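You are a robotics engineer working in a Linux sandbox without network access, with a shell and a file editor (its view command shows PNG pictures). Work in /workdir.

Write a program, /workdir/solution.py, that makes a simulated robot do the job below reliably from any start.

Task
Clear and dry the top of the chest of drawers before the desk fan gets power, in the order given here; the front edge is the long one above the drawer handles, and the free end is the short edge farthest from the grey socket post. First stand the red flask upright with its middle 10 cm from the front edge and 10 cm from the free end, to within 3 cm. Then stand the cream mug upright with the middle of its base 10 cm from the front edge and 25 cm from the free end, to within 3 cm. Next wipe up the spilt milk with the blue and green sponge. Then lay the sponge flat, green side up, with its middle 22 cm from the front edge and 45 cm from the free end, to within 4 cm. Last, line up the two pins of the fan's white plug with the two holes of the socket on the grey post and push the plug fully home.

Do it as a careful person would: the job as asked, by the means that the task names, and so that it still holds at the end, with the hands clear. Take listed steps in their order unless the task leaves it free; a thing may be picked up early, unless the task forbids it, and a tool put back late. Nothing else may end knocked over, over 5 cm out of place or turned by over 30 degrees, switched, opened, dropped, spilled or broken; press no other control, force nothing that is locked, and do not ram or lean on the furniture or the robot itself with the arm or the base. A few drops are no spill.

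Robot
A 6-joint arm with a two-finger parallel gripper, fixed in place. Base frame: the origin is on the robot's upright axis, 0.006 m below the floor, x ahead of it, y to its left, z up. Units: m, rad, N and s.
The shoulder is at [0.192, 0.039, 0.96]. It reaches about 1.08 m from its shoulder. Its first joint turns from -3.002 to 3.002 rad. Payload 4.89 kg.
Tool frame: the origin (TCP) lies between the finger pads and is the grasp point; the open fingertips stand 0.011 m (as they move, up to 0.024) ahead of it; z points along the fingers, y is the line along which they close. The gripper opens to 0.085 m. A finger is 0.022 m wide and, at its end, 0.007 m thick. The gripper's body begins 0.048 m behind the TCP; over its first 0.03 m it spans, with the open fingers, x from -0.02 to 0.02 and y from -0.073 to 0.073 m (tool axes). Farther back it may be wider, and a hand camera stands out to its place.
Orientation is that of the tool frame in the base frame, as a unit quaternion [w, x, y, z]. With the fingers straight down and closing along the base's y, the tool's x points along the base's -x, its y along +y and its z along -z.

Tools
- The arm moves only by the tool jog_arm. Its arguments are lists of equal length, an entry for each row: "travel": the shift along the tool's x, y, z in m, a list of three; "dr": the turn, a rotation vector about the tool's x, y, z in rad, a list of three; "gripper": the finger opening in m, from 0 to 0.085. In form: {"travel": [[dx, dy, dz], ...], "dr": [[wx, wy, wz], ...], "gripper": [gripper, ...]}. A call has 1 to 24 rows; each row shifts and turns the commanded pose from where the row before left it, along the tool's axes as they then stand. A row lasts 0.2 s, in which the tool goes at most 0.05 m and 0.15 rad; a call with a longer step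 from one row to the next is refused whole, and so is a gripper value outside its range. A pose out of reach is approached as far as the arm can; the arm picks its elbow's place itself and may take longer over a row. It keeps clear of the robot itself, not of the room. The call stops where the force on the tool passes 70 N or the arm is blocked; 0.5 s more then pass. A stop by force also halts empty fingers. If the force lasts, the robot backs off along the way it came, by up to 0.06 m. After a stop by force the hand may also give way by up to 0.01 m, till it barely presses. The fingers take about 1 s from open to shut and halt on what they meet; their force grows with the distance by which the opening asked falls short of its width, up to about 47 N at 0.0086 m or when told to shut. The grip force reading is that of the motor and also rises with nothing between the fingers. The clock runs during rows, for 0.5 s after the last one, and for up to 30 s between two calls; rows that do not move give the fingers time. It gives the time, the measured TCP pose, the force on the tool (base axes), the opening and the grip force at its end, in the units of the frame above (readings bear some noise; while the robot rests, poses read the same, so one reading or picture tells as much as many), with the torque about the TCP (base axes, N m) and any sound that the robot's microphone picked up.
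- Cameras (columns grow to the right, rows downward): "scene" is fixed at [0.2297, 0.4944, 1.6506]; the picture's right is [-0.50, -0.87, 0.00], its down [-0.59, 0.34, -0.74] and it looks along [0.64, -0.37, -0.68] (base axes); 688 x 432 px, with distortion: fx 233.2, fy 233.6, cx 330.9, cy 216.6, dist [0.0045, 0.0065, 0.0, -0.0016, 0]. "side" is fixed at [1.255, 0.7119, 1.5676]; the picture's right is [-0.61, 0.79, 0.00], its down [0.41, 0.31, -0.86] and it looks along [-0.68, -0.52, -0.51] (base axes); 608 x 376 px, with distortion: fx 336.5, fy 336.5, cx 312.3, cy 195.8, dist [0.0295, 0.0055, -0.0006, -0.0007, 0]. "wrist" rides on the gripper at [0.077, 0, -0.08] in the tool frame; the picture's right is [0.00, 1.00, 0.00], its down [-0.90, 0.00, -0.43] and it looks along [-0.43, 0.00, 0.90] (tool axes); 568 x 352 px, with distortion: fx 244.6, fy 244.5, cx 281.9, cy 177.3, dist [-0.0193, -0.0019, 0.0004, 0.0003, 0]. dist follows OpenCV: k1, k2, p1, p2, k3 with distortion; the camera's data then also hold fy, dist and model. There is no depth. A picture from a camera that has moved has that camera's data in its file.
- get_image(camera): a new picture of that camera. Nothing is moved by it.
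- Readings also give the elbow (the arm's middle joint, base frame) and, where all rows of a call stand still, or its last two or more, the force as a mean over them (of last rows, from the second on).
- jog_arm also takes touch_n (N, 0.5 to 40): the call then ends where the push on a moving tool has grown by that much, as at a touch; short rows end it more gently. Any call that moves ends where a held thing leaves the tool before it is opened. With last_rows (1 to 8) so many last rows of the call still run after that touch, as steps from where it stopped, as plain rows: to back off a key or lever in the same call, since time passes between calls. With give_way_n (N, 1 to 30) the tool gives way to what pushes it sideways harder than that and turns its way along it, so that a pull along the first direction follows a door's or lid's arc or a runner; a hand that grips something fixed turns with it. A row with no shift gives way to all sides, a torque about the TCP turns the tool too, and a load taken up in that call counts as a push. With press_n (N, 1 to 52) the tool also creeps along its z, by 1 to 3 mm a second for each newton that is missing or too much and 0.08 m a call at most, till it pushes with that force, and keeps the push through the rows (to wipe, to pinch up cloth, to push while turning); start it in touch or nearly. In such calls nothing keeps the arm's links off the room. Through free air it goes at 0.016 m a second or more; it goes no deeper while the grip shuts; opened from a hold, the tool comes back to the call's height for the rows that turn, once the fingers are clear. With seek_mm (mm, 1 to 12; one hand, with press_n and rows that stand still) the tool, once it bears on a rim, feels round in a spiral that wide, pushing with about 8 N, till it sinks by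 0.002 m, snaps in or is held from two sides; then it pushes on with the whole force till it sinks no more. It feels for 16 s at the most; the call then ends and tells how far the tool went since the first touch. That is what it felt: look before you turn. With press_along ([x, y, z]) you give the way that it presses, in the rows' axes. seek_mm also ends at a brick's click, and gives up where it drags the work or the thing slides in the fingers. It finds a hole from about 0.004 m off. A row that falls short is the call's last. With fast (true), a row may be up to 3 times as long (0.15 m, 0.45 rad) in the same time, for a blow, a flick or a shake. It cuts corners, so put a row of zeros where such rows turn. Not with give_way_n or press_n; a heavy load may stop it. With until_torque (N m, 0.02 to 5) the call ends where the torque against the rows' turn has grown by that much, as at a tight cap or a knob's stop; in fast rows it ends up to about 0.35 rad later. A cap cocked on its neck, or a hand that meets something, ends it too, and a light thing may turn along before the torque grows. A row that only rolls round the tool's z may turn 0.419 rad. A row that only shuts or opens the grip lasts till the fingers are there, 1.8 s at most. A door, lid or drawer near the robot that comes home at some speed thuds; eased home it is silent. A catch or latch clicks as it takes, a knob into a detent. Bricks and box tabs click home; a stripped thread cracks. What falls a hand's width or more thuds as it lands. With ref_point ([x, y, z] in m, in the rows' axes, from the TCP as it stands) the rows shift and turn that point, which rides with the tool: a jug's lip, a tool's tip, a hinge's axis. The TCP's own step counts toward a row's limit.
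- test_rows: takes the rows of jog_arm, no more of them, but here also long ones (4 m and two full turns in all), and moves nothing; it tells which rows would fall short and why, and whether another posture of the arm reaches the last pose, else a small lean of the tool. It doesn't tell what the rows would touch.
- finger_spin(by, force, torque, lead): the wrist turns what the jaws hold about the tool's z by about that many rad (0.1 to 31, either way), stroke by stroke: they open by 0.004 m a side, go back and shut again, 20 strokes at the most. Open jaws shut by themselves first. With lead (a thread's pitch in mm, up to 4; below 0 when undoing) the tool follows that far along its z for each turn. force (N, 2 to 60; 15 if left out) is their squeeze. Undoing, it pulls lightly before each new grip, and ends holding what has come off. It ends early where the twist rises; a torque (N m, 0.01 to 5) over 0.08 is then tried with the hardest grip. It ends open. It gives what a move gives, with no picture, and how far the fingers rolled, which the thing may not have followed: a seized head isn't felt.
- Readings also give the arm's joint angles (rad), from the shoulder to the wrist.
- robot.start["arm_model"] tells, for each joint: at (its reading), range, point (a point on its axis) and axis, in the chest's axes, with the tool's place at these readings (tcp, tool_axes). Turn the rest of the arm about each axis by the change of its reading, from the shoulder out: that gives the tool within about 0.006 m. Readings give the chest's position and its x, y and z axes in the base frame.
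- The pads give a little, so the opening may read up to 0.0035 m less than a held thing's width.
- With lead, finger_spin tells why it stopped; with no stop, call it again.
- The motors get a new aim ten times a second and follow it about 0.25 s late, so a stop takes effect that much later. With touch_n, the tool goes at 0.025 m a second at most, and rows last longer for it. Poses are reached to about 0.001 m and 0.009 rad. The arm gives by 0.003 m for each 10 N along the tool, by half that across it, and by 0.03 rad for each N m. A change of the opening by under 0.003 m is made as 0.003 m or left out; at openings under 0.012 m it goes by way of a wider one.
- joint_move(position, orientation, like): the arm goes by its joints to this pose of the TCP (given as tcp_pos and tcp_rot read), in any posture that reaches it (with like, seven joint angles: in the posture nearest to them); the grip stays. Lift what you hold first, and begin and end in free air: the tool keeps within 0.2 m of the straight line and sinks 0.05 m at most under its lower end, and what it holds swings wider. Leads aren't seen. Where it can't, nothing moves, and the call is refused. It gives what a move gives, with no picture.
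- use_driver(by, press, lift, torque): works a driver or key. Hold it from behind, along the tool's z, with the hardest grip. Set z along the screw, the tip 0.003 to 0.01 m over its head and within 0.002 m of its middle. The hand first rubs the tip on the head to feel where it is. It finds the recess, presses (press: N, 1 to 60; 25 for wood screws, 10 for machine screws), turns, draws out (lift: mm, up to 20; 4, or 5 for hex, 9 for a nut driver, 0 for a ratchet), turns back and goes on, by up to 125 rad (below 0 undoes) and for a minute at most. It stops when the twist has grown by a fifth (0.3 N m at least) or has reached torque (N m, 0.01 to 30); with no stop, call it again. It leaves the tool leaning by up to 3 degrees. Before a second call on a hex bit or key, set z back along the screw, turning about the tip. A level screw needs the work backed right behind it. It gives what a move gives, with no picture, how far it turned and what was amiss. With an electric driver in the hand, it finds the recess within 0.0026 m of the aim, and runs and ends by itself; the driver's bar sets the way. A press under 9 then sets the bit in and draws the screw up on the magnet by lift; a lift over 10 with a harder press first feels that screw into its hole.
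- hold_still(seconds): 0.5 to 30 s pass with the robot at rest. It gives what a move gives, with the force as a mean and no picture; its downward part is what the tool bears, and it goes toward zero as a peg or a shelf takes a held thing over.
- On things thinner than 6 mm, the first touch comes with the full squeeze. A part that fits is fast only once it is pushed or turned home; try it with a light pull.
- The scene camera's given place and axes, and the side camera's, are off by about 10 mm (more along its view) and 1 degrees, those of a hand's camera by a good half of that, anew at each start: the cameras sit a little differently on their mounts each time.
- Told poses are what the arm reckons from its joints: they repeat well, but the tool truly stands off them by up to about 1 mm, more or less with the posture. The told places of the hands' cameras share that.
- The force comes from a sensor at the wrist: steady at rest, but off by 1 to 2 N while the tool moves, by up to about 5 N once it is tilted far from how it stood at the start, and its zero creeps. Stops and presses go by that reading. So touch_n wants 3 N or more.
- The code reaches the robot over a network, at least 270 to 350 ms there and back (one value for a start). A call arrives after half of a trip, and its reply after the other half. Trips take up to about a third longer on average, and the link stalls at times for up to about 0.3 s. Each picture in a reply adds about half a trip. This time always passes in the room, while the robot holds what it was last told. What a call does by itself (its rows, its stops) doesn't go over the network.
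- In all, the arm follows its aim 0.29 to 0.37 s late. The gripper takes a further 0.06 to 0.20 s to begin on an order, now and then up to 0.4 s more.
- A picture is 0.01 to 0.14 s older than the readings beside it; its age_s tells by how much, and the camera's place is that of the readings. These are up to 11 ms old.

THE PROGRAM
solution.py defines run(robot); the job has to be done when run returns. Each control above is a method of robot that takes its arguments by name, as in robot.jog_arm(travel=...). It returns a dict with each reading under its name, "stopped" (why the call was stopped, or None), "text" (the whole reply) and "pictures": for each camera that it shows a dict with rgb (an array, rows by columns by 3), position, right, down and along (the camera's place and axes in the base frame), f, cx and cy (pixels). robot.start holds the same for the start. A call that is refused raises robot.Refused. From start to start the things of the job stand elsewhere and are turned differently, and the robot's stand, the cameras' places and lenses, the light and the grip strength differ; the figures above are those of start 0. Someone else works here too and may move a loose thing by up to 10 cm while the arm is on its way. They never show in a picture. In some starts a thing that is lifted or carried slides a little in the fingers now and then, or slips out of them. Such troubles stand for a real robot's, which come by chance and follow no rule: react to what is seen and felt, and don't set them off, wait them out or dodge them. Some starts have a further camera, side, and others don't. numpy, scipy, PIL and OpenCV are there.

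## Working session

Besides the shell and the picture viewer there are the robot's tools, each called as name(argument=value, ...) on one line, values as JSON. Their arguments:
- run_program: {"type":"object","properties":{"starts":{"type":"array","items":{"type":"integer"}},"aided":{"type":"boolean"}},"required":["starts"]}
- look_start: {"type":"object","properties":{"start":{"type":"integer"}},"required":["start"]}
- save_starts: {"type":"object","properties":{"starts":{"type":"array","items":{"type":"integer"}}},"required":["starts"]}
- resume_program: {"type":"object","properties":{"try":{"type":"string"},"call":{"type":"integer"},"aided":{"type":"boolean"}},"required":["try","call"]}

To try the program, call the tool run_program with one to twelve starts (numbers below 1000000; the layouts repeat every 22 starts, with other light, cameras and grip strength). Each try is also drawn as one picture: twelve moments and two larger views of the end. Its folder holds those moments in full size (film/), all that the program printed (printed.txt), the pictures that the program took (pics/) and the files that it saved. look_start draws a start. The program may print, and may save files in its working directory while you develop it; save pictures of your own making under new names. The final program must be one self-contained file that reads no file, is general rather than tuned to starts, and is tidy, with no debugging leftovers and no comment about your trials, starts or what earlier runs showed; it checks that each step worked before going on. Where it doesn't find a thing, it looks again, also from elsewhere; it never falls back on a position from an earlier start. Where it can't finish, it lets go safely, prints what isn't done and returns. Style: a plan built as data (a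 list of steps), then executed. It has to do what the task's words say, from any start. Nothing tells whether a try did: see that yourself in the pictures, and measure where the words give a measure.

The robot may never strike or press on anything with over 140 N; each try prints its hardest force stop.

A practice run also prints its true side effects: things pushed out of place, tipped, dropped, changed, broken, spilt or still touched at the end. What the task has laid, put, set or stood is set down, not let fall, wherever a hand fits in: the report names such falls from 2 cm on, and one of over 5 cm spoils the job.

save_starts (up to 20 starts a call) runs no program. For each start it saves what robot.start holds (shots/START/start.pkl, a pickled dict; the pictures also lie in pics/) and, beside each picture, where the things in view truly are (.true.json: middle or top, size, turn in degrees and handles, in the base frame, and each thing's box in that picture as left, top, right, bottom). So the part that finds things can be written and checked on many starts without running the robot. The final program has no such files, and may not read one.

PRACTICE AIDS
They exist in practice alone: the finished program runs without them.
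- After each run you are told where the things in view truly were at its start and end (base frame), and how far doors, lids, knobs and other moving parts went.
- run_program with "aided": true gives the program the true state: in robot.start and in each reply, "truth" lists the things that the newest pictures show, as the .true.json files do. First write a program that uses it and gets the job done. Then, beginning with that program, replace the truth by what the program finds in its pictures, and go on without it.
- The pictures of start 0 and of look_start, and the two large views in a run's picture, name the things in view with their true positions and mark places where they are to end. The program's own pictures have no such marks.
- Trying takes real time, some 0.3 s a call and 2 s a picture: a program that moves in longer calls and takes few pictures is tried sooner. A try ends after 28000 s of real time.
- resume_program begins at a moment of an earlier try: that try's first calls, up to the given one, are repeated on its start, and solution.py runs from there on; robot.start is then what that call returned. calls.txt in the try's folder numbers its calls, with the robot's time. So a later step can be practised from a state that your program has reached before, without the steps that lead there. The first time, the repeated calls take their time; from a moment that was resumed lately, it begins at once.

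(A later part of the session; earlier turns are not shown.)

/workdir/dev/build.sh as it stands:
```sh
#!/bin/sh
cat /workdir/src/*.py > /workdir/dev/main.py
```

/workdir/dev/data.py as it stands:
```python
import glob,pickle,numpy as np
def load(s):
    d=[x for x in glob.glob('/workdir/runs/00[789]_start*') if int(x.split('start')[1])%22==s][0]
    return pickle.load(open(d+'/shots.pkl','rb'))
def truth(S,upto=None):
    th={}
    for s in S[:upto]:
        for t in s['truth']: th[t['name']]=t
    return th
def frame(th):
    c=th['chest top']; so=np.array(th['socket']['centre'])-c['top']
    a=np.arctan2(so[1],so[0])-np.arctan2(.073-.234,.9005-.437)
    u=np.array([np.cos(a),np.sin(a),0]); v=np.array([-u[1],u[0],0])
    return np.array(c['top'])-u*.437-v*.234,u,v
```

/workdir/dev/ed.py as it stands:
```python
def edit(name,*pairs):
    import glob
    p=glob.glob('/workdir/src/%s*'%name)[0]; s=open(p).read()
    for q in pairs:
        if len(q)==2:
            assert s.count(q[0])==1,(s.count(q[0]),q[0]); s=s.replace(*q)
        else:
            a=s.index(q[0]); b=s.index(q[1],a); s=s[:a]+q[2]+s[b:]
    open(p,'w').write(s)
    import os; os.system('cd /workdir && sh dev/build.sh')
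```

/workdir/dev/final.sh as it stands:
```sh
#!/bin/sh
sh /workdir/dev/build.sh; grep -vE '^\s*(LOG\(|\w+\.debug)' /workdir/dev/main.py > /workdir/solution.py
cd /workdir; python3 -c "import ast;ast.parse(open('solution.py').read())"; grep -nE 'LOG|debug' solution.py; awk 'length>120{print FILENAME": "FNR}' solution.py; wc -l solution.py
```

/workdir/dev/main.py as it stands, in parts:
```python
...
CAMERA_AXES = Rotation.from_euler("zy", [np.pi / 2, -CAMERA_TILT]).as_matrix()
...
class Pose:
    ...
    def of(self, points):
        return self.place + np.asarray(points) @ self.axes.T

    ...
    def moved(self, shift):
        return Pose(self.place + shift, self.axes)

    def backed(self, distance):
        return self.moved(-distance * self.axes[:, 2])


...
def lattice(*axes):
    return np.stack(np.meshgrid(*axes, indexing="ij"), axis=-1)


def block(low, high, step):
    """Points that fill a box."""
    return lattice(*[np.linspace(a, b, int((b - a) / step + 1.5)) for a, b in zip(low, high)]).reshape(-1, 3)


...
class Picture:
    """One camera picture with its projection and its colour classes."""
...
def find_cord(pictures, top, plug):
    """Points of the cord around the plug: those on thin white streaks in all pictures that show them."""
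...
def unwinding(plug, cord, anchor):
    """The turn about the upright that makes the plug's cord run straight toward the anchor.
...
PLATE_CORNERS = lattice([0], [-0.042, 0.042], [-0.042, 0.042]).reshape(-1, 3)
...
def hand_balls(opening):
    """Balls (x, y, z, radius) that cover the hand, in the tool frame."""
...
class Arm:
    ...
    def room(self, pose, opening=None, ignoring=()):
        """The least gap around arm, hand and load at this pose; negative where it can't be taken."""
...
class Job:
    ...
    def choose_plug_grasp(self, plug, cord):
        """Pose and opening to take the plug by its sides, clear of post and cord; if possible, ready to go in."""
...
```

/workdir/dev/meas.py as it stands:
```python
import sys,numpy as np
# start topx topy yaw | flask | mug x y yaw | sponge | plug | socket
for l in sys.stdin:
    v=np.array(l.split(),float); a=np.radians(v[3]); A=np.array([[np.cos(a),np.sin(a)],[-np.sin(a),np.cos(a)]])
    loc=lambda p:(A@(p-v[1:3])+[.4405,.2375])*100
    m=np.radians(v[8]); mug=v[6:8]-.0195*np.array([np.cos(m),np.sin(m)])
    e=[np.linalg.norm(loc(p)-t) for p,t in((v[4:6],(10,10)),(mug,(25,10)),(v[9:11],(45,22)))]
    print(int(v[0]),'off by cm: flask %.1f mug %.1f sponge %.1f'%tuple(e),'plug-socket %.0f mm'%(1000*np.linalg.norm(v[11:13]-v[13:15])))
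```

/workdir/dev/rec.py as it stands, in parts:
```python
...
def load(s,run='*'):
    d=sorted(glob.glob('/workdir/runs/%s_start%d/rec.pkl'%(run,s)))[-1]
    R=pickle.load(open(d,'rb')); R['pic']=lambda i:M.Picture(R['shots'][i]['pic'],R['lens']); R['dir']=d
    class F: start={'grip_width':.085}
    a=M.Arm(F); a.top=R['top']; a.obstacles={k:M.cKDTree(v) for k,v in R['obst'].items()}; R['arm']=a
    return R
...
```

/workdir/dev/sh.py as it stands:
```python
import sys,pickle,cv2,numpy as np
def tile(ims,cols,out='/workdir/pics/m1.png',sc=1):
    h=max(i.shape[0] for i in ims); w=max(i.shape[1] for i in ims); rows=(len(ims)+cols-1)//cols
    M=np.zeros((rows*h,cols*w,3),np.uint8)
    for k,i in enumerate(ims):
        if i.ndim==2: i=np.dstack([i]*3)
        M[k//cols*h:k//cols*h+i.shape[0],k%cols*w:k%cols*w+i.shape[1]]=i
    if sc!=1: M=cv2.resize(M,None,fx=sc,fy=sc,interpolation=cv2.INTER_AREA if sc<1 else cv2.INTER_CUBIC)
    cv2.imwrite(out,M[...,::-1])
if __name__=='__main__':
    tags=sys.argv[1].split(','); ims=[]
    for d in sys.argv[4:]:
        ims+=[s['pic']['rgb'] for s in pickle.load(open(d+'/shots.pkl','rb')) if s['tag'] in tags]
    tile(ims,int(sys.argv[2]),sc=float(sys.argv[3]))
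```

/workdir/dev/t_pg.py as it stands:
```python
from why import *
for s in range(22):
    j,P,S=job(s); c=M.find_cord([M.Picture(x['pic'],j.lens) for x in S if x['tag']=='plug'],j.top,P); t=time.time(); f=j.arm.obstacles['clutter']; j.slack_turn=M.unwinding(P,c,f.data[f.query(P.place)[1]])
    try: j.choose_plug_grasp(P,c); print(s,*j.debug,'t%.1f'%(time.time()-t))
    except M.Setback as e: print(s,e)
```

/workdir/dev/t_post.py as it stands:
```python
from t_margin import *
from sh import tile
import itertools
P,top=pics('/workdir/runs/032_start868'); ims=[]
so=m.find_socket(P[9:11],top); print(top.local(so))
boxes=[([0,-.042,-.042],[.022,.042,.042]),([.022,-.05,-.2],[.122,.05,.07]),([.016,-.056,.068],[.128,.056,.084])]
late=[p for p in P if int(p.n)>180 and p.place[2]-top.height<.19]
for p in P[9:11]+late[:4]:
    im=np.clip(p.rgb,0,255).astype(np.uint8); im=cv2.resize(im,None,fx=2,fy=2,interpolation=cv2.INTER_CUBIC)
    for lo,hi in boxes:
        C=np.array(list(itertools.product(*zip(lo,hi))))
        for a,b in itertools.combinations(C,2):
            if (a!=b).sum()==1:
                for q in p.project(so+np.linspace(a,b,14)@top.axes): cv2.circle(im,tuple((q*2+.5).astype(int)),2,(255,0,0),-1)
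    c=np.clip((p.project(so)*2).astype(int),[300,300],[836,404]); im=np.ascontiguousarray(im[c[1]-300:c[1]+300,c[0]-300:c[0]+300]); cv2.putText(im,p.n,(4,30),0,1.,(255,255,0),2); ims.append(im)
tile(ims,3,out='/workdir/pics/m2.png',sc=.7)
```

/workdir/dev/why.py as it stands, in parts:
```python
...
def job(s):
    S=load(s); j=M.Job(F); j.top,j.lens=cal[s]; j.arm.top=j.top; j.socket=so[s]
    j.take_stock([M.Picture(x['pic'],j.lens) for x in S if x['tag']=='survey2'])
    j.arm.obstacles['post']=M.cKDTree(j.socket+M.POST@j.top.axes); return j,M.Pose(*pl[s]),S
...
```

View /workdir/pics/m2.png

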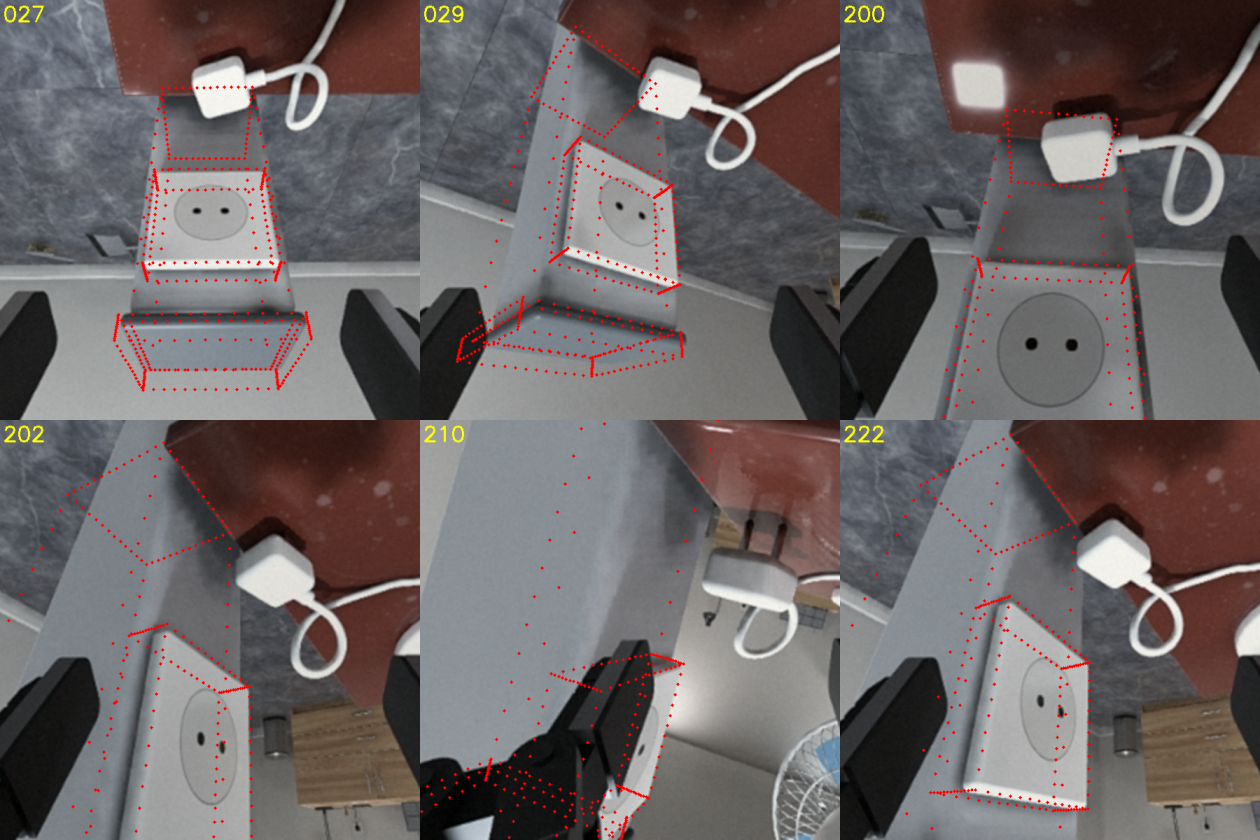

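```bash
cd /workdir/dev && python - <<'E'
from ed import edit
edit('40',("PLATE_CORNERS = lattice([0], [-0.042, 0.042], [-0.042, 0.042]).reshape(-1, 3)\n",""),
("[0.022, 0.042, 0.042], 0.005)","[0.01, 0.042, 0.042], 0.005)"),
("block([0.022, -0.05, -0.2], [0.122, 0.05, 0.07], 0.006)","block([0.01, -0.05, -0.2], [0.1, 0.05, 0.07], 0.006)"),
("block([0.016, -0.056, 0.068], [0.128, 0.056, 0.084], 0.006)","block([0.006, -0.055, 0.068], [0.104, 0.055, 0.082], 0.006)"))
edit('60',("        corners = cKDTree(self.socket + PLATE_CORNERS @ self.top.axes)\n",""),
("""            hand = hand_balls(opening)
            too_low = max(self.top.height + 0.007 - grasp.of(hand[:, :3])[:, 2].min(), 0)
""","""            too_low = max(self.top.height + 0.007 - grasp.of(hand_balls(opening)[:, :3])[:, 2].min(), 0)
"""),
("            cost += 500 * max(0.012 - (corners.query(grasp.of(hand[:, :3]))[0] - hand[:, 3]).min(), 0)\n",""))
E
sed -i 's/^boxes=.*/boxes=[([0,-.042,-.042],[.01,.042,.042]),([.01,-.05,-.2],[.1,.05,.07]),([.006,-.055,.068],[.104,.055,.082])]/; s/late\[:4\]/late[1:3]/; s/tile(ims,3/tile(ims,4/; s/sc=.7/sc=.6/' t_post.py; python t_post.py
python t_pg.py > /tmp/pg_new.txt 2>&1; diff <(sed 's/ t[0-9.]*$//' /tmp/pg_old.txt) <(sed 's/ t[0-9.]*$//' /tmp/pg_new.txt); cat why.py
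```

```text
[0.892188   0.07730176 0.12998017]
2,4c2,4
< 1 2.67 277 0.9 | 90 0 0 0 -0.008 0.027 0 0 q6 0.4 park
< 2 0.67 -79 0.15 | 90 -10 0 0 -0.008 0.009 0 0 q6 0.6 
< 3 1.48 -104 0.15 | 90 -50 0 0 0.008 0.016 0 42 q6 0.1 
---
> 1 2.67 277 0.9 | 90 0 0 0 -0.008 0.021 0 0 q6 0.4 park
> 2 1.06 -79 0.15 | 90 -10 0 0 -0.008 0.005 0 0 q6 0.6 
> 3 1.48 -104 0.15 | 90 -50 0 0 0.008 0.011 0 42 q6 0.1 
11c11
< 10 8.8 25 0.2 | 90 -60 -16 -20 0 0.004 0 0 q6 2.5 park
---
> 10 9.79 25 0.2 | 90 10 -32 0 0 0.002 0 12 q6 1.9 park
17c17
< 16 0.74 -98 0.15 | 90 -50 0 -10 0 0.024 0 0 q6 0.3 
---
> 16 0.74 -98 0.15 | 90 -50 0 -10 0 0.017 0 0 q6 0.3 
from data import *; import main as M, time
cal,pl,co,so=[pickle.load(open(n+'.pkl','rb')) for n in ('cal','plug','cord','sock')]
class F: start={'grip_width':.085,'tcp_pos':[.5,0,1.2],'tcp_rot':[0,0,1,0]}
def job(s):
    S=load(s); j=M.Job(F); j.top,j.lens=cal[s]; j.arm.top=j.top; j.socket=so[s]
    j.take_stock([M.Picture(x['pic'],j.lens) for x in S if x['tag']=='survey2'])
    j.arm.obstacles['post']=M.cKDTree(j.socket+M.POST@j.top.axes); return j,M.Pose(*pl[s]),S
def why(a,pose,op,ign=()):
    w,ac,l=M.wrist_of(pose.place,pose.axes[:,2]); ab=M.arm_balls(pose)
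    if ab is None: return 'IK(q6 %.1f sing %.2f len %.2f)'%(M.roll_of(pose),pose.axes[:,2]@ac,np.linalg.norm(w-.1*l-.134*ac-M.BASE))
    h=M.hand_balls(op); m=np.vstack([ab[:,:3],pose.of(h[:,:3])]); r=np.r_[ab[:,3],h[:,3]]; best=(9,)
    G={n:t.query(m)[0]-r for n,t in a.obstacles.items() if n not in ign}; G['top']=np.where(a.top.holds(m,-.05)&(r>.01),m[:,2]-a.top.height-r,9)
    n=min(G,key=lambda n:G[n].min()); i=G[n].argmin()
    return '%.3f:%s:%s'%(G[n][i],n[:4],'arm%d'%i if i<len(ab) else '%.2f,%.2f'%tuple(h[i-len(ab),[0,2]]))
if __name__=='__main__':
  for s in (1,19,10,14):
    j,P,S=job(s); print(s,j.top.local(P.place).round(3),(j.top.axes@P.axes).round(2)[:,1])
    for yaw in (-90,90):
        print('  ',yaw,*['%d>%s'%(l,why(j.arm,P@M.Pose(np.zeros(3),M.hand_down(np.radians(yaw),np.radians(l))).backed(.016),.046)) for l in (-30,-10,10,30)])
  for yaw,sg in ((-90,1),(90,-1)): print(*['%d>%s'%(l,why(j.arm,j.seated()@M.Pose(np.zeros(3),M.hand_down(np.radians(yaw),np.radians(l*sg))).backed(.016),.036,['post'])) for l in (-10,0,5,10,30,60)])
```

View /workdir/pics/m2.png

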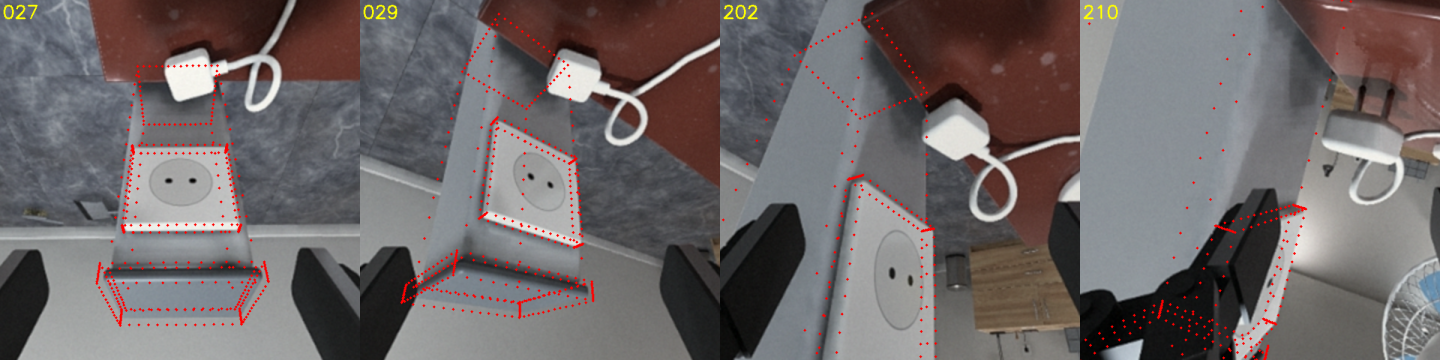

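```bash
cd /workdir/dev && cat > t_tight.py <<'E'
from why import *
from multiprocessing import Pool
def f(a):
    du,dv=a
    j,P,S=job(10); c=M.find_cord([M.Picture(x['pic'],j.lens) for x in S if x['tag']=='plug'],j.top,P); f=j.arm.obstacles['clutter']; j.slack_turn=M.unwinding(P,c,f.data[f.query(P.place)[1]])
    sh=np.array([du,dv,0])@j.top.axes/1000; out=[]
    for k in range(2):
        try:
            g,o=j.choose_plug_grasp(P.moved(sh),c+sh); j.plug_grasps.append(g.axes); out.append(' '.join(map(str,j.debug[4:10]))+' '+str([round(1000*j.arm.room(g.backed(d),o)) for d in (0,.02,.04,.055,.07)]))
        except M.Setback as e: out.append('none'); break
    return a,out
with Pool(6) as p:
    for r in p.map(f,[(-4,0),(0,0),(2,0),(4,0),(7,0),(10,0),(2,-20),(2,20)]): print(*r)
E
python t_tight.py
```

```text
(-4, 0) ['-90 10 32 10 -0.008 0.003 [3, 10, 17, 23, 28]', '90 -10 -32 10 -0.008 0.003 [3, 10, 17, 23, 28]']
(0, 0) ['90 10 -32 0 0 0.002 [2, 13, 23, 30, 33]', '-90 -10 32 0 0 0.002 [2, 13, 23, 30, 33]']
(2, 0) ['90 10 -32 10 0 0.002 [2, 12, 21, 28, 36]', '-90 -10 32 10 0 0.002 [2, 12, 21, 28, 36]']
(4, 0) ['90 10 -32 10 -0.008 0.003 [3, 13, 22, 29, 36]', '-90 -10 32 10 -0.008 0.003 [3, 13, 22, 29, 36]']
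(7, 0) ['none']
(10, 0) ['none']
(2, -20) ['90 10 -32 10 0 0.002 [2, 12, 21, 28, 36]', '-90 -10 32 10 0 0.002 [2, 12, 21, 28, 36]']
(2, 20) ['90 10 -16 20 -0.008 0.007 [7, 10, 9, 8, 8]', '90 10 -32 10 0 0.002 [2, 12, 21, 28, 36]']
```

```bash
cd /workdir && sh dev/final.sh && diff dev/solution_v1.py solution.py
```

```text
1509 solution.py
474,475c474,476
<     foot, _, fitting = fit_outline(pictures, lathe(profile), foot, np.eye(3), np.eye(6)[:, :2] * 0.01,
<                                    (10, 6, 3, 2), colour_edges)
---
>     fits = [fit_outline(pictures, lathe(profile), guess, np.eye(3), np.eye(6)[:, :2] * 0.01, (10, 6, 3, 2),
>                         colour_edges) for guess in [foot, *(foot + lathe([(0.015, 0)], 6))]]
>     foot, _, fitting = max(fits, key=lambda fit: fit[2])
764,766c765,767
< POST = np.vstack([block([0, -0.042, -0.042], [0.022, 0.042, 0.042], 0.005),
<                   block([0.022, -0.05, -0.2], [0.122, 0.05, 0.07], 0.006),
<                   block([0.016, -0.056, 0.068], [0.128, 0.056, 0.084], 0.006)])
---
> POST = np.vstack([block([0, -0.042, -0.042], [0.01, 0.042, 0.042], 0.005),
>                   block([0.01, -0.05, -0.2], [0.1, 0.05, 0.07], 0.006),
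>                   block([0.006, -0.055, 0.068], [0.104, 0.055, 0.082], 0.006)])
```

run_program(starts=[2200,2201,2202,2203,2204,2205,2206,2207,2208,2209,2210,2232])

```text
start 2200: the program ran to its end; ended at 442 s after 192 calls; force stops 0; side effects: none; picture: runs/033_start2200/film.png
truly, at the start (base frame, m): vacuum flask middle [0.52, 0.353, 1.051], turned 173.0 degrees; chest top top [0.633, 0.077, 0.924], turned -84.0 degrees; mug middle [0.494, -0.122, 0.972], turned -174.0 degrees; sponge middle [0.628, 0.156, 0.941]; desk fan plug middle [0.512, -0.303, 0.946], turned 53.0 degrees; socket middle [0.521, -0.4, 1.054], turned -174.0 degrees; flask cup middle [0.52, 0.353, 1.156], turned 173.0 degrees
truly, at the end (base frame, m): vacuum flask middle [0.463, 0.398, 1.051], turned 173.0 degrees; chest top top [0.633, 0.077, 0.924], turned -84.0 degrees; mug middle [0.47, 0.234, 0.972], turned -113.0 degrees; sponge middle [0.618, 0.063, 0.941]; desk fan plug middle [0.52, -0.387, 1.054], turned -174.0 degrees; socket middle [0.521, -0.4, 1.054], turned -174.0 degrees; desk fan cord middle [0.564, -0.292, 0.963]; desk fan middle [0.734, -0.178, 1.124], turned 116.0 degrees; desk fan vanes middle [0.772, -0.16, 1.189], turned to -0.0 degrees (shut 0.0, open 180.0); desk fan speed dial middle [0.797, -0.147, 0.972], turned to 0.0 degrees (shut 0.0, open 120.0)
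truly, parts that move: desk fan vanes turns from 0 (shut) to 180 (open) degrees: -0 at the start, -0 to -0 on the way, -0 at the end; spray bottle trigger turns from 0 (shut) to 20 (open) degrees: -0 at the start, -0 to -0 on the way, -0 at the end; desk fan speed dial turns from 0 (shut) to 120 (open) degrees: 0 at the start, 0 to 0 on the way, 0 at the end; top chest drawer slides from 0 (shut) to 381 (open) mm: -0 at the start, -0 to -0 on the way, -0 at the end; second chest drawer slides from 0 (shut) to 381 (open) mm: 0 at the start, 0 to 0 on the way, 0 at the end
All done.

start 2201: the program ran to its end; ended at 525 s after 226 calls; force stops 0; side effects: none; picture: runs/033_start2201/film.png
truly, at the start (base frame, m): vacuum flask middle [0.628, 0.11, 1.039], turned -61.0 degrees; chest top top [0.619, -0.129, 0.913], turned -95.0 degrees; mug middle [0.607, -0.178, 0.96], turned 175.0 degrees; sponge middle [0.629, -0.02, 0.929]; desk fan plug middle [0.423, -0.431, 0.933], turned -178.0 degrees; socket middle [0.419, -0.577, 1.042], turned 175.0 degrees; flask cup middle [0.628, 0.11, 1.144], turned -61.0 degrees; spray bottle trigger middle [0.742, 0.135, 1.138], turned to -0.0 degrees (shut 0.0, open 20.0); spray bottle middle [0.746, 0.098, 1.047], turned -85.0 degrees
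truly, at the end (base frame, m): vacuum flask middle [0.51, 0.222, 1.039], turned -61.0 degrees; chest top top [0.619, -0.129, 0.913], turned -95.0 degrees; mug middle [0.481, 0.065, 0.96], turned -155.0 degrees; sponge middle [0.6, -0.14, 0.929]; desk fan plug middle [0.42, -0.563, 1.043], turned 175.0 degrees; socket middle [0.419, -0.577, 1.042], turned 175.0 degrees; desk fan cord middle [0.497, -0.484, 0.942]; desk fan middle [0.67, -0.399, 1.112], turned 105.0 degrees; desk fan vanes middle [0.71, -0.388, 1.178], turned to -0.0 degrees (shut 0.0, open 180.0); desk fan speed dial middle [0.738, -0.38, 0.96], turned to 0.0 degrees (shut 0.0, open 120.0)
truly, parts that move: spray bottle trigger turns from 0 (shut) to 20 (open) degrees: -0 at the start, -0 to -0 on the way, -0 at the end; desk fan vanes turns from 0 (shut) to 180 (open) degrees: -0 at the start, -0 to -0 on the way, -0 at the end; desk fan speed dial turns from 0 (shut) to 120 (open) degrees: 0 at the start, 0 to 0 on the way, 0 at the end; top chest drawer slides from 0 (shut) to 381 (open) mm: -0 at the start, -0 to -0 on the way, -0 at the end; second chest drawer slides from 0 (shut) to 381 (open) mm: 0 at the start, 0 to 0 on the way, 0 at the end
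All done.

start 2202: the program ran to its end; ended at 457 s after 193 calls; force stops 0; side effects: none; picture: runs/033_start2202/film.png
truly, at the start (base frame, m): vacuum flask middle [0.583, 0.057, 1.038], turned 69.0 degrees; chest top top [0.706, 0.016, 0.912], turned -84.0 degrees; mug middle [0.55, -0.166, 0.959], turned -174.0 degrees; sponge middle [0.89, 0.033, 0.928]; desk fan plug middle [0.595, -0.349, 0.933], turned -179.0 degrees; socket middle [0.595, -0.461, 1.042], turned -174.0 degrees; flask cup middle [0.583, 0.057, 1.144], turned 69.0 degrees
truly, at the end (base frame, m): vacuum flask middle [0.531, 0.34, 1.038], turned 99.0 degrees; chest top top [0.706, 0.016, 0.912], turned -84.0 degrees; mug middle [0.533, 0.179, 0.959], turned -144.0 degrees; sponge middle [0.688, 0.007, 0.928]; desk fan plug middle [0.594, -0.448, 1.042], turned -174.0 degrees; socket middle [0.595, -0.461, 1.042], turned -174.0 degrees; desk fan cord middle [0.638, -0.343, 0.965]; desk fan middle [0.808, -0.239, 1.111], turned 116.0 degrees; desk fan vanes middle [0.845, -0.22, 1.177], turned to -0.0 degrees (shut 0.0, open 180.0); desk fan speed dial middle [0.87, -0.208, 0.959], turned to 0.0 degrees (shut 0.0, open 120.0)
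truly, parts that move: desk fan vanes turns from 0 (shut) to 180 (open) degrees: -0 at the start, -0 to -0 on the way, -0 at the end; spray bottle trigger turns from 0 (shut) to 20 (open) degrees: -0 at the start, -0 to -0 on the way, -0 at the end; desk fan speed dial turns from 0 (shut) to 120 (open) degrees: 0 at the start, 0 to 0 on the way, 0 at the end; top chest drawer slides from 0 (shut) to 381 (open) mm: -0 at the start, -0 to -0 on the way, -0 at the end; second chest drawer slides from 0 (shut) to 381 (open) mm: 0 at the start, 0 to 0 on the way, 0 at the end
All done.

start 2203: the program ran to its end; ended at 465 s after 197 calls; force stops 0; side effects: none; picture: runs/033_start2203/film.png
truly, at the start (base frame, m): vacuum flask middle [0.525, 0.126, 1.053], turned -129.0 degrees; chest top top [0.685, -0.065, 0.927], turned -96.0 degrees; mug middle [0.508, -0.243, 0.974], turned 174.0 degrees; sponge middle [0.743, -0.077, 0.943]; desk fan plug middle [0.482, -0.383, 0.945], turned -152.0 degrees; socket middle [0.476, -0.509, 1.057], turned 174.0 degrees; flask cup middle [0.525, 0.126, 1.159], turned -129.0 degrees; desk fan cord middle [0.514, -0.337, 0.96]
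truly, at the end (base frame, m): vacuum flask middle [0.582, 0.288, 1.053], turned -99.0 degrees; chest top top [0.685, -0.065, 0.927], turned -96.0 degrees; mug middle [0.551, 0.132, 0.974], turned -156.0 degrees; sponge middle [0.662, -0.074, 0.943]; desk fan plug middle [0.477, -0.495, 1.057], turned 173.0 degrees; socket middle [0.476, -0.509, 1.057], turned 174.0 degrees; desk fan cord middle [0.536, -0.398, 0.985]; desk fan vanes middle [0.771, -0.326, 1.192], turned to -0.0 degrees (shut 0.0, open 180.0); desk fan middle [0.731, -0.336, 1.126], turned 104.0 degrees; desk fan speed dial middle [0.799, -0.319, 0.974], turned to 0.0 degrees (shut 0.0, open 120.0)
truly, parts that move: desk fan vanes turns from 0 (shut) to 180 (open) degrees: -0 at the start, -0 to -0 on the way, -0 at the end; spray bottle trigger turns from 0 (shut) to 20 (open) degrees: -0 at the start, -0 to -0 on the way, -0 at the end; desk fan speed dial turns from 0 (shut) to 120 (open) degrees: 0 at the start, 0 to 0 on the way, 0 at the end; top chest drawer slides from 0 (shut) to 381 (open) mm: -0 at the start, -0 to -0 on the way, -0 at the end; second chest drawer slides from 0 (shut) to 381 (open) mm: 0 at the start, 0 to 0 on the way, 0 at the end
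All done.

start 2204: the program ran to its end; ended at 443 s after 193 calls; force stops 0; side effects: none; picture: runs/033_start2204/film.png
truly, at the start (base frame, m): vacuum flask middle [0.492, 0.25, 1.053], turned -151.0 degrees; chest top top [0.623, -0.006, 0.926], turned -84.0 degrees; mug middle [0.467, -0.19, 0.974], turned -174.0 degrees; sponge middle [0.729, 0.077, 0.943]; desk fan plug middle [0.476, -0.404, 0.946], turned 10.0 degrees; socket middle [0.509, -0.483, 1.056], turned -174.0 degrees
truly, at the end (base frame, m): vacuum flask middle [0.45, 0.319, 1.053], turned -151.0 degrees; chest top top [0.623, -0.006, 0.926], turned -84.0 degrees; mug middle [0.46, 0.153, 0.974], turned -107.0 degrees; sponge middle [0.603, -0.017, 0.943]; desk fan plug middle [0.507, -0.469, 1.056], turned -174.0 degrees; socket middle [0.509, -0.483, 1.056], turned -174.0 degrees; desk fan cord middle [0.566, -0.386, 0.947]; desk fan middle [0.723, -0.262, 1.126], turned 116.0 degrees; desk fan vanes middle [0.76, -0.244, 1.191], turned to -0.0 degrees (shut 0.0, open 180.0); desk fan speed dial middle [0.786, -0.231, 0.974], turned to 0.0 degrees (shut 0.0, open 120.0)
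truly, parts that move: desk fan vanes turns from 0 (shut) to 180 (open) degrees: -0 at the start, -0 to -0 on the way, -0 at the end; spray bottle trigger turns from 0 (shut) to 20 (open) degrees: -0 at the start, -0 to -0 on the way, -0 at the end; desk fan speed dial turns from 0 (shut) to 120 (open) degrees: 0 at the start, 0 to 0 on the way, 0 at the end; top chest drawer slides from 0 (shut) to 381 (open) mm: -0 at the start, -0 to -0 on the way, -0 at the end; second chest drawer slides from 0 (shut) to 381 (open) mm: 0 at the start, 0 to 0 on the way, 0 at the end
All done.

start 2205: the program ran to its end; ended at 519 s after 214 calls; force stops 0; side effects: none; picture: runs/033_start2205/film.png
truly, at the start (base frame, m): vacuum flask middle [0.566, 0.009, 1.052], turned -51.0 degrees; chest top top [0.672, -0.151, 0.926], turned -96.0 degrees; mug middle [0.468, -0.318, 0.973], turned 174.0 degrees; sponge middle [0.694, -0.132, 0.942]; desk fan plug middle [0.44, -0.422, 0.945], turned -45.0 degrees; socket middle [0.463, -0.595, 1.056], turned 174.0 degrees; flask cup middle [0.566, 0.01, 1.158], turned -51.0 degrees; spray bottle trigger middle [0.801, 0.11, 1.151], turned to -0.0 degrees (shut 0.0, open 20.0)
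truly, at the end (base frame, m): vacuum flask middle [0.569, 0.202, 1.052], turned -21.0 degrees; chest top top [0.672, -0.151, 0.926], turned -96.0 degrees; mug middle [0.539, 0.044, 0.973], turned -149.0 degrees; sponge middle [0.653, -0.157, 0.942]; desk fan plug middle [0.465, -0.582, 1.056], turned 174.0 degrees; socket middle [0.463, -0.595, 1.056], turned 174.0 degrees; desk fan cord middle [0.557, -0.504, 0.977]; desk fan middle [0.718, -0.422, 1.125], turned 104.0 degrees; desk fan vanes middle [0.758, -0.412, 1.191], turned to -0.0 degrees (shut 0.0, open 180.0); desk fan speed dial middle [0.786, -0.405, 0.973], turned to 0.0 degrees (shut 0.0, open 120.0)
truly, parts that move: spray bottle trigger turns from 0 (shut) to 20 (open) degrees: -0 at the start, -0 to -0 on the way, -0 at the end; desk fan vanes turns from 0 (shut) to 180 (open) degrees: -0 at the start, -0 to -0 on the way, -0 at the end; desk fan speed dial turns from 0 (shut) to 120 (open) degrees: 0 at the start, 0 to 0 on the way, 0 at the end; top chest drawer slides from 0 (shut) to 381 (open) mm: -0 at the start, -0 to -0 on the way, -0 at the end; second chest drawer slides from 0 (shut) to 381 (open) mm: 0 at the start, 0 to 0 on the way, 0 at the end
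Setback in trying to stand the mug at its spot: the mug has slipped in the fingers
All done.

start 2206: the program ran to its end; ended at 522 s after 227 calls; force stops 0; side effects: none; picture: runs/033_start2206/film.png
truly, at the start (base frame, m): vacuum flask middle [0.584, 0.124, 1.045], turned -12.0 degrees; chest top top [0.68, -0.026, 0.919], turned -93.0 degrees; mug middle [0.487, -0.195, 0.966], turned 177.0 degrees; sponge middle [0.707, 0.02, 0.935]; desk fan plug middle [0.462, -0.308, 0.94], turned -70.0 degrees; socket middle [0.492, -0.479, 1.049], turned 177.0 degrees; flask cup middle [0.584, 0.124, 1.151], turned -12.0 degrees; desk fan cord middle [0.508, -0.331, 0.954]
truly, at the end (base frame, m): vacuum flask middle [0.56, 0.32, 1.045], turned 17.0 degrees; chest top top [0.68, -0.026, 0.919], turned -93.0 degrees; mug middle [0.537, 0.163, 0.966], turned -153.0 degrees; sponge middle [0.662, -0.035, 0.935]; desk fan plug middle [0.493, -0.466, 1.049], turned 177.0 degrees; socket middle [0.492, -0.479, 1.049], turned 177.0 degrees; desk fan cord middle [0.569, -0.37, 0.979]; desk fan middle [0.739, -0.295, 1.118], turned 107.0 degrees; desk fan vanes middle [0.778, -0.283, 1.184], turned to -0.0 degrees (shut 0.0, open 180.0); desk fan speed dial middle [0.806, -0.275, 0.966], turned to 0.0 degrees (shut 0.0, open 120.0)
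truly, parts that move: desk fan vanes turns from 0 (shut) to 180 (open) degrees: -0 at the start, -0 to -0 on the way, -0 at the end; spray bottle trigger turns from 0 (shut) to 20 (open) degrees: -0 at the start, -0 to -0 on the way, -0 at the end; desk fan speed dial turns from 0 (shut) to 120 (open) degrees: 0 at the start, 0 to 0 on the way, 0 at the end; top chest drawer slides from 0 (shut) to 381 (open) mm: -0 at the start, -0 to -0 on the way, -0 at the end; second chest drawer slides from 0 (shut) to 381 (open) mm: 0 at the start, 0 to 0 on the way, 0 at the end
All done.

start 2207: the program ran to its end; ended at 594 s after 265 calls; force stops 0; side effects: none; picture: runs/033_start2207/film.png
truly, at the start (base frame, m): vacuum flask middle [0.657, 0.129, 1.039], turned -87.0 degrees; chest top top [0.71, -0.005, 0.912], turned -85.0 degrees; mug middle [0.569, -0.211, 0.96], turned -175.0 degrees; sponge middle [0.844, -0.006, 0.929]; desk fan plug middle [0.623, -0.395, 0.934], turned 174.0 degrees; socket middle [0.588, -0.48, 1.042], turned -175.0 degrees; flask cup middle [0.657, 0.129, 1.144], turned -87.0 degrees
truly, at the end (base frame, m): vacuum flask middle [0.546, 0.321, 1.039], turned -56.0 degrees; chest top top [0.71, -0.005, 0.912], turned -85.0 degrees; mug middle [0.542, 0.162, 0.96], turned -144.0 degrees; sponge middle [0.694, -0.016, 0.929]; desk fan plug middle [0.587, -0.466, 1.043], turned -175.0 degrees; socket middle [0.588, -0.48, 1.042], turned -175.0 degrees; desk fan cord middle [0.601, -0.34, 0.96]; desk fan middle [0.806, -0.262, 1.112], turned 115.0 degrees; desk fan vanes middle [0.844, -0.245, 1.177], turned to -0.0 degrees (shut 0.0, open 180.0)
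truly, parts that move: desk fan vanes turns from 0 (shut) to 180 (open) degrees: -0 at the start, -0 to -0 on the way, -0 at the end; spray bottle trigger turns from 0 (shut) to 20 (open) degrees: -0 at the start, -0 to -0 on the way, -0 at the end; desk fan speed dial turns from 0 (shut) to 120 (open) degrees: 0 at the start, 0 to 0 on the way, 0 at the end; top chest drawer slides from 0 (shut) to 381 (open) mm: -0 at the start, -0 to -0 on the way, -0 at the end; second chest drawer slides from 0 (shut) to 381 (open) mm: 0 at the start, 0 to 0 on the way, 0 at the end
All done.

start 2208: the program ran to its end; ended at 470 s after 198 calls; force stops 0; side effects: none; picture: runs/033_start2208/film.png
truly, at the start (base frame, m): vacuum flask middle [0.583, 0.179, 1.055], turned 77.0 degrees; chest top top [0.659, 0.066, 0.929], turned -85.0 degrees; mug middle [0.482, -0.144, 0.976], turned -175.0 degrees; sponge middle [0.76, 0.178, 0.945]; desk fan plug middle [0.468, -0.242, 0.95], turned -127.0 degrees; socket middle [0.542, -0.411, 1.059], turned -175.0 degrees; flask cup middle [0.583, 0.179, 1.161], turned 77.0 degrees
truly, at the end (base frame, m): vacuum flask middle [0.489, 0.391, 1.055], turned 107.0 degrees; chest top top [0.659, 0.066, 0.929], turned -85.0 degrees; mug middle [0.495, 0.225, 0.976], turned -115.0 degrees; sponge middle [0.643, 0.052, 0.945]; desk fan plug middle [0.54, -0.397, 1.059], turned -175.0 degrees; socket middle [0.542, -0.411, 1.059], turned -175.0 degrees; desk fan cord middle [0.597, -0.31, 0.953]; desk fan middle [0.757, -0.191, 1.128], turned 115.0 degrees; desk fan vanes middle [0.795, -0.173, 1.194], turned to -0.0 degrees (shut 0.0, open 180.0); desk fan speed dial middle [0.821, -0.161, 0.976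], turned to 0.0 degrees (shut 0.0, open 120.0)
truly, parts that move: desk fan vanes turns from 0 (shut) to 180 (open) degrees: -0 at the start, -0 to -0 on the way, -0 at the end; spray bottle trigger turns from 0 (shut) to 20 (open) degrees: -0 at the start, -0 to -0 on the way, -0 at the end; desk fan speed dial turns from 0 (shut) to 120 (open) degrees: 0 at the start, 0 to 0 on the way, 0 at the end; top chest drawer slides from 0 (shut) to 381 (open) mm: -0 at the start, -0 to -0 on the way, -0 at the end; second chest drawer slides from 0 (shut) to 381 (open) mm: 0 at the start, 0 to 0 on the way, 0 at the end
All done.

start 2209: the program ran to its end; ended at 497 s after 205 calls; force stops 0; side effects: none; picture: runs/033_start2209/film.png
truly, at the start (base frame, m): vacuum flask middle [0.584, 0.326, 1.042], turned -179.0 degrees; chest top top [0.692, 0.066, 0.916], turned -84.0 degrees; mug middle [0.526, -0.119, 0.963], turned -174.0 degrees; sponge middle [0.742, 0.109, 0.932]; desk fan plug middle [0.583, -0.293, 0.934], turned -138.0 degrees; socket middle [0.583, -0.413, 1.046], turned -174.0 degrees; flask cup middle [0.584, 0.326, 1.148], turned -179.0 degrees
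truly, at the end (base frame, m): vacuum flask middle [0.517, 0.39, 1.042], turned -179.0 degrees; chest top top [0.692, 0.066, 0.916], turned -84.0 degrees; mug middle [0.52, 0.228, 0.963], turned -138.0 degrees; sponge middle [0.676, 0.054, 0.932]; desk fan plug middle [0.582, -0.399, 1.046], turned -174.0 degrees; socket middle [0.583, -0.413, 1.046], turned -174.0 degrees; desk fan cord middle [0.619, -0.291, 0.972]; desk fan vanes middle [0.832, -0.171, 1.181], turned to -0.0 degrees (shut 0.0, open 180.0); desk fan middle [0.794, -0.189, 1.115], turned 116.0 degrees
truly, parts that move: desk fan vanes turns from 0 (shut) to 180 (open) degrees: -0 at the start, -0 to -0 on the way, -0 at the end; spray bottle trigger turns from 0 (shut) to 20 (open) degrees: -0 at the start, -0 to -0 on the way, -0 at the end; desk fan speed dial turns from 0 (shut) to 120 (open) degrees: 0 at the start, 0 to 0 on the way, 0 at the end; top chest drawer slides from 0 (shut) to 381 (open) mm: -0 at the start, -0 to -0 on the way, -0 at the end; second chest drawer slides from 0 (shut) to 381 (open) mm: 0 at the start, 0 to 0 on the way, 0 at the end
All done.

start 2210: the program ran to its end; ended at 537 s after 247 calls; force stops 0; side effects: none; picture: runs/033_start2210/film.png
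truly, at the start (base frame, m): vacuum flask middle [0.541, 0.157, 1.039], turned 122.0 degrees; chest top top [0.676, -0.049, 0.912], turned -92.0 degrees; mug middle [0.478, -0.216, 0.96], turned 178.0 degrees; sponge middle [0.681, 0.0, 0.929]; desk fan plug middle [0.512, -0.462, 0.934], turned 106.0 degrees; socket middle [0.501, -0.507, 1.042], turned 178.0 degrees; flask cup middle [0.541, 0.157, 1.144], turned 122.0 degrees
truly, at the end (base frame, m): vacuum flask middle [0.551, 0.294, 1.039], turned 122.0 degrees; chest top top [0.676, -0.049, 0.912], turned -92.0 degrees; mug middle [0.528, 0.136, 0.96], turned -151.0 degrees; sponge middle [0.657, -0.059, 0.929]; desk fan plug middle [0.501, -0.494, 1.042], turned 178.0 degrees; socket middle [0.501, -0.507, 1.042], turned 178.0 degrees; desk fan cord middle [0.562, -0.405, 0.954]; desk fan middle [0.742, -0.316, 1.112], turned 108.0 degrees; desk fan vanes middle [0.781, -0.303, 1.177], turned to -0.0 degrees (shut 0.0, open 180.0); desk fan speed dial middle [0.808, -0.294, 0.96], turned to 0.0 degrees (shut 0.0, open 120.0)
truly, parts that move: desk fan vanes turns from 0 (shut) to 180 (open) degrees: -0 at the start, -0 to -0 on the way, -0 at the end; spray bottle trigger turns from 0 (shut) to 20 (open) degrees: -0 at the start, -0 to -0 on the way, -0 at the end; desk fan speed dial turns from 0 (shut) to 120 (open) degrees: 0 at the start, 0 to 0 on the way, 0 at the end; top chest drawer slides from 0 (shut) to 381 (open) mm: -0 at the start, -0 to -0 on the way, -0 at the end; second chest drawer slides from 0 (shut) to 381 (open) mm: 0 at the start, 0 to 0 on the way, 0 at the end
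Setback in trying to plug in the fan: the plug has moved
All done.

start 2232: the program ran to its end; ended at 502 s after 222 calls; force stops 0; side effects: none; picture: runs/033_start2232/film.png
truly, at the start (base frame, m): vacuum flask middle [0.541, 0.157, 1.044], turned 122.0 degrees; chest top top [0.676, -0.049, 0.917], turned -92.0 degrees; mug middle [0.478, -0.216, 0.965], turned 178.0 degrees; sponge middle [0.681, 0.0, 0.934]; desk fan plug middle [0.512, -0.462, 0.939], turned 106.0 degrees; socket middle [0.501, -0.507, 1.047], turned 178.0 degrees
truly, at the end (base frame, m): vacuum flask middle [0.547, 0.292, 1.044], turned 122.0 degrees; chest top top [0.676, -0.049, 0.917], turned -92.0 degrees; mug middle [0.527, 0.137, 0.965], turned -151.0 degrees; sponge middle [0.656, -0.056, 0.934]; desk fan plug middle [0.501, -0.494, 1.047], turned 178.0 degrees; socket middle [0.501, -0.507, 1.047], turned 178.0 degrees; desk fan cord middle [0.559, -0.405, 0.959]; desk fan middle [0.742, -0.316, 1.117], turned 108.0 degrees; desk fan vanes middle [0.781, -0.303, 1.182], turned to -0.0 degrees (shut 0.0, open 180.0); desk fan speed dial middle [0.808, -0.294, 0.965], turned to 0.0 degrees (shut 0.0, open 120.0)
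truly, parts that move: desk fan vanes turns from 0 (shut) to 180 (open) degrees: -0 at the start, -0 to -0 on the way, -0 at the end; spray bottle trigger turns from 0 (shut) to 20 (open) degrees: -0 at the start, -0 to -0 on the way, -0 at the end; desk fan speed dial turns from 0 (shut) to 120 (open) degrees: 0 at the start, 0 to 0 on the way, 0 at the end; top chest drawer slides from 0 (shut) to 381 (open) mm: -0 at the start, -0 to -0 on the way, -0 at the end; second chest drawer slides from 0 (shut) to 381 (open) mm: 0 at the start, 0 to 0 on the way, 0 at the end
All done.
```

```bash
cd /workdir/dev && python meas.py <<E
2200 .633 .077 -84 .463 .398 .47 .234 -113 .618 .063 .52 -.387 .521 -.4
2201 .619 -.129 -95 .51 .222 .481 .065 -155 .6 -.14 .42 -.563 .419 -.577
2202 .706 .016 -84 .531 .34 .533 .179 -144 .688 .007 .594 -.448 .595 -.461
2203 .685 -.065 -96 .582 .288 .551 .132 -156 .662 -.074 .477 -.495 .476 -.509
2204 .623 -.006 -84 .45 .319 .46 .153 -107 .603 -.017 .507 -.469 .509 -.483
2205 .672 -.151 -96 .569 .202 .539 .044 -149 .653 -.157 .465 -.582 .463 -.595
2206 .68 -.026 -93 .56 .32 .537 .163 -153 .662 -.035 .493 -.466 .492 -.479
2207 .71 -.005 -85 .546 .321 .542 .162 -144 .694 -.016 .587 -.466 .588 -.48
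2208 .659 .066 -85 .489 .391 .495 .225 -115 .643 .052 .54 -.397 .542 -.411
2209 .692 .066 -84 .517 .39 .52 .228 -138 .676 .054 .582 -.399 .583 -.413
2210 .676 -.049 -92 .551 .294 .528 .136 -151 .657 -.059 .501 -.494 .501 -.507
2232 .676 -.049 -92 .547 .292 .527 .137 -151 .656 -.056 .501 -.494 .501 -.507
E
python - <<E
import glob,cv2,json,numpy as np
from sh import tile
ims=[]
for s in (2210,2207):
  fs=sorted(glob.glob('/workdir/runs/033_start%d/pics/*wrist.png'%s))
  for f in fs:
    n=int(f.split('/')[-1][:3]); j=json.load(open(f.replace('.png','.json')))
    A=np.array([j['right'],j['down'],j['along']]).T
    import main as m
    ax=A@m.CAMERA_AXES.T; tcp=np.array(j['position'])-ax@m.CAMERA_PLACE
    if n>170 and tcp[2]<1.025 and (abs(j['right'][2])>.03 or tcp[2]<.97):
        im=np.ascontiguousarray(cv2.imread(f)[60:300,150:420,::-1]); cv2.putText(im,'%d %d'%(s,n),(4,24),0,.8,(255,255,0),2); ims.append(im)
print(len(ims)); tile(ims,7,out='/workdir/pics/m2.png',sc=.72)
E
```

```text
2200 off by cm: flask 0.4 mug 0.1 sponge 0.3 plug-socket 13 mm
2201 off by cm: flask 0.2 mug 0.0 sponge 0.3 plug-socket 14 mm
2202 off by cm: flask 0.3 mug 0.1 sponge 0.3 plug-socket 13 mm
2203 off by cm: flask 0.2 mug 0.1 sponge 0.5 plug-socket 14 mm
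2204 off by cm: flask 0.1 mug 0.3 sponge 0.4 plug-socket 14 mm
2205 off by cm: flask 0.2 mug 0.1 sponge 0.2 plug-socket 13 mm
2206 off by cm: flask 0.1 mug 0.2 sponge 0.0 plug-socket 13 mm
2207 off by cm: flask 0.3 mug 0.2 sponge 0.1 plug-socket 14 mm
2208 off by cm: flask 0.4 mug 0.2 sponge 0.3 plug-socket 14 mm
2209 off by cm: flask 0.3 mug 0.1 sponge 0.1 plug-socket 14 mm
2210 off by cm: flask 0.2 mug 0.1 sponge 0.2 plug-socket 13 mm
2232 off by cm: flask 0.5 mug 0.1 sponge 0.3 plug-socket 13 mm
7
```

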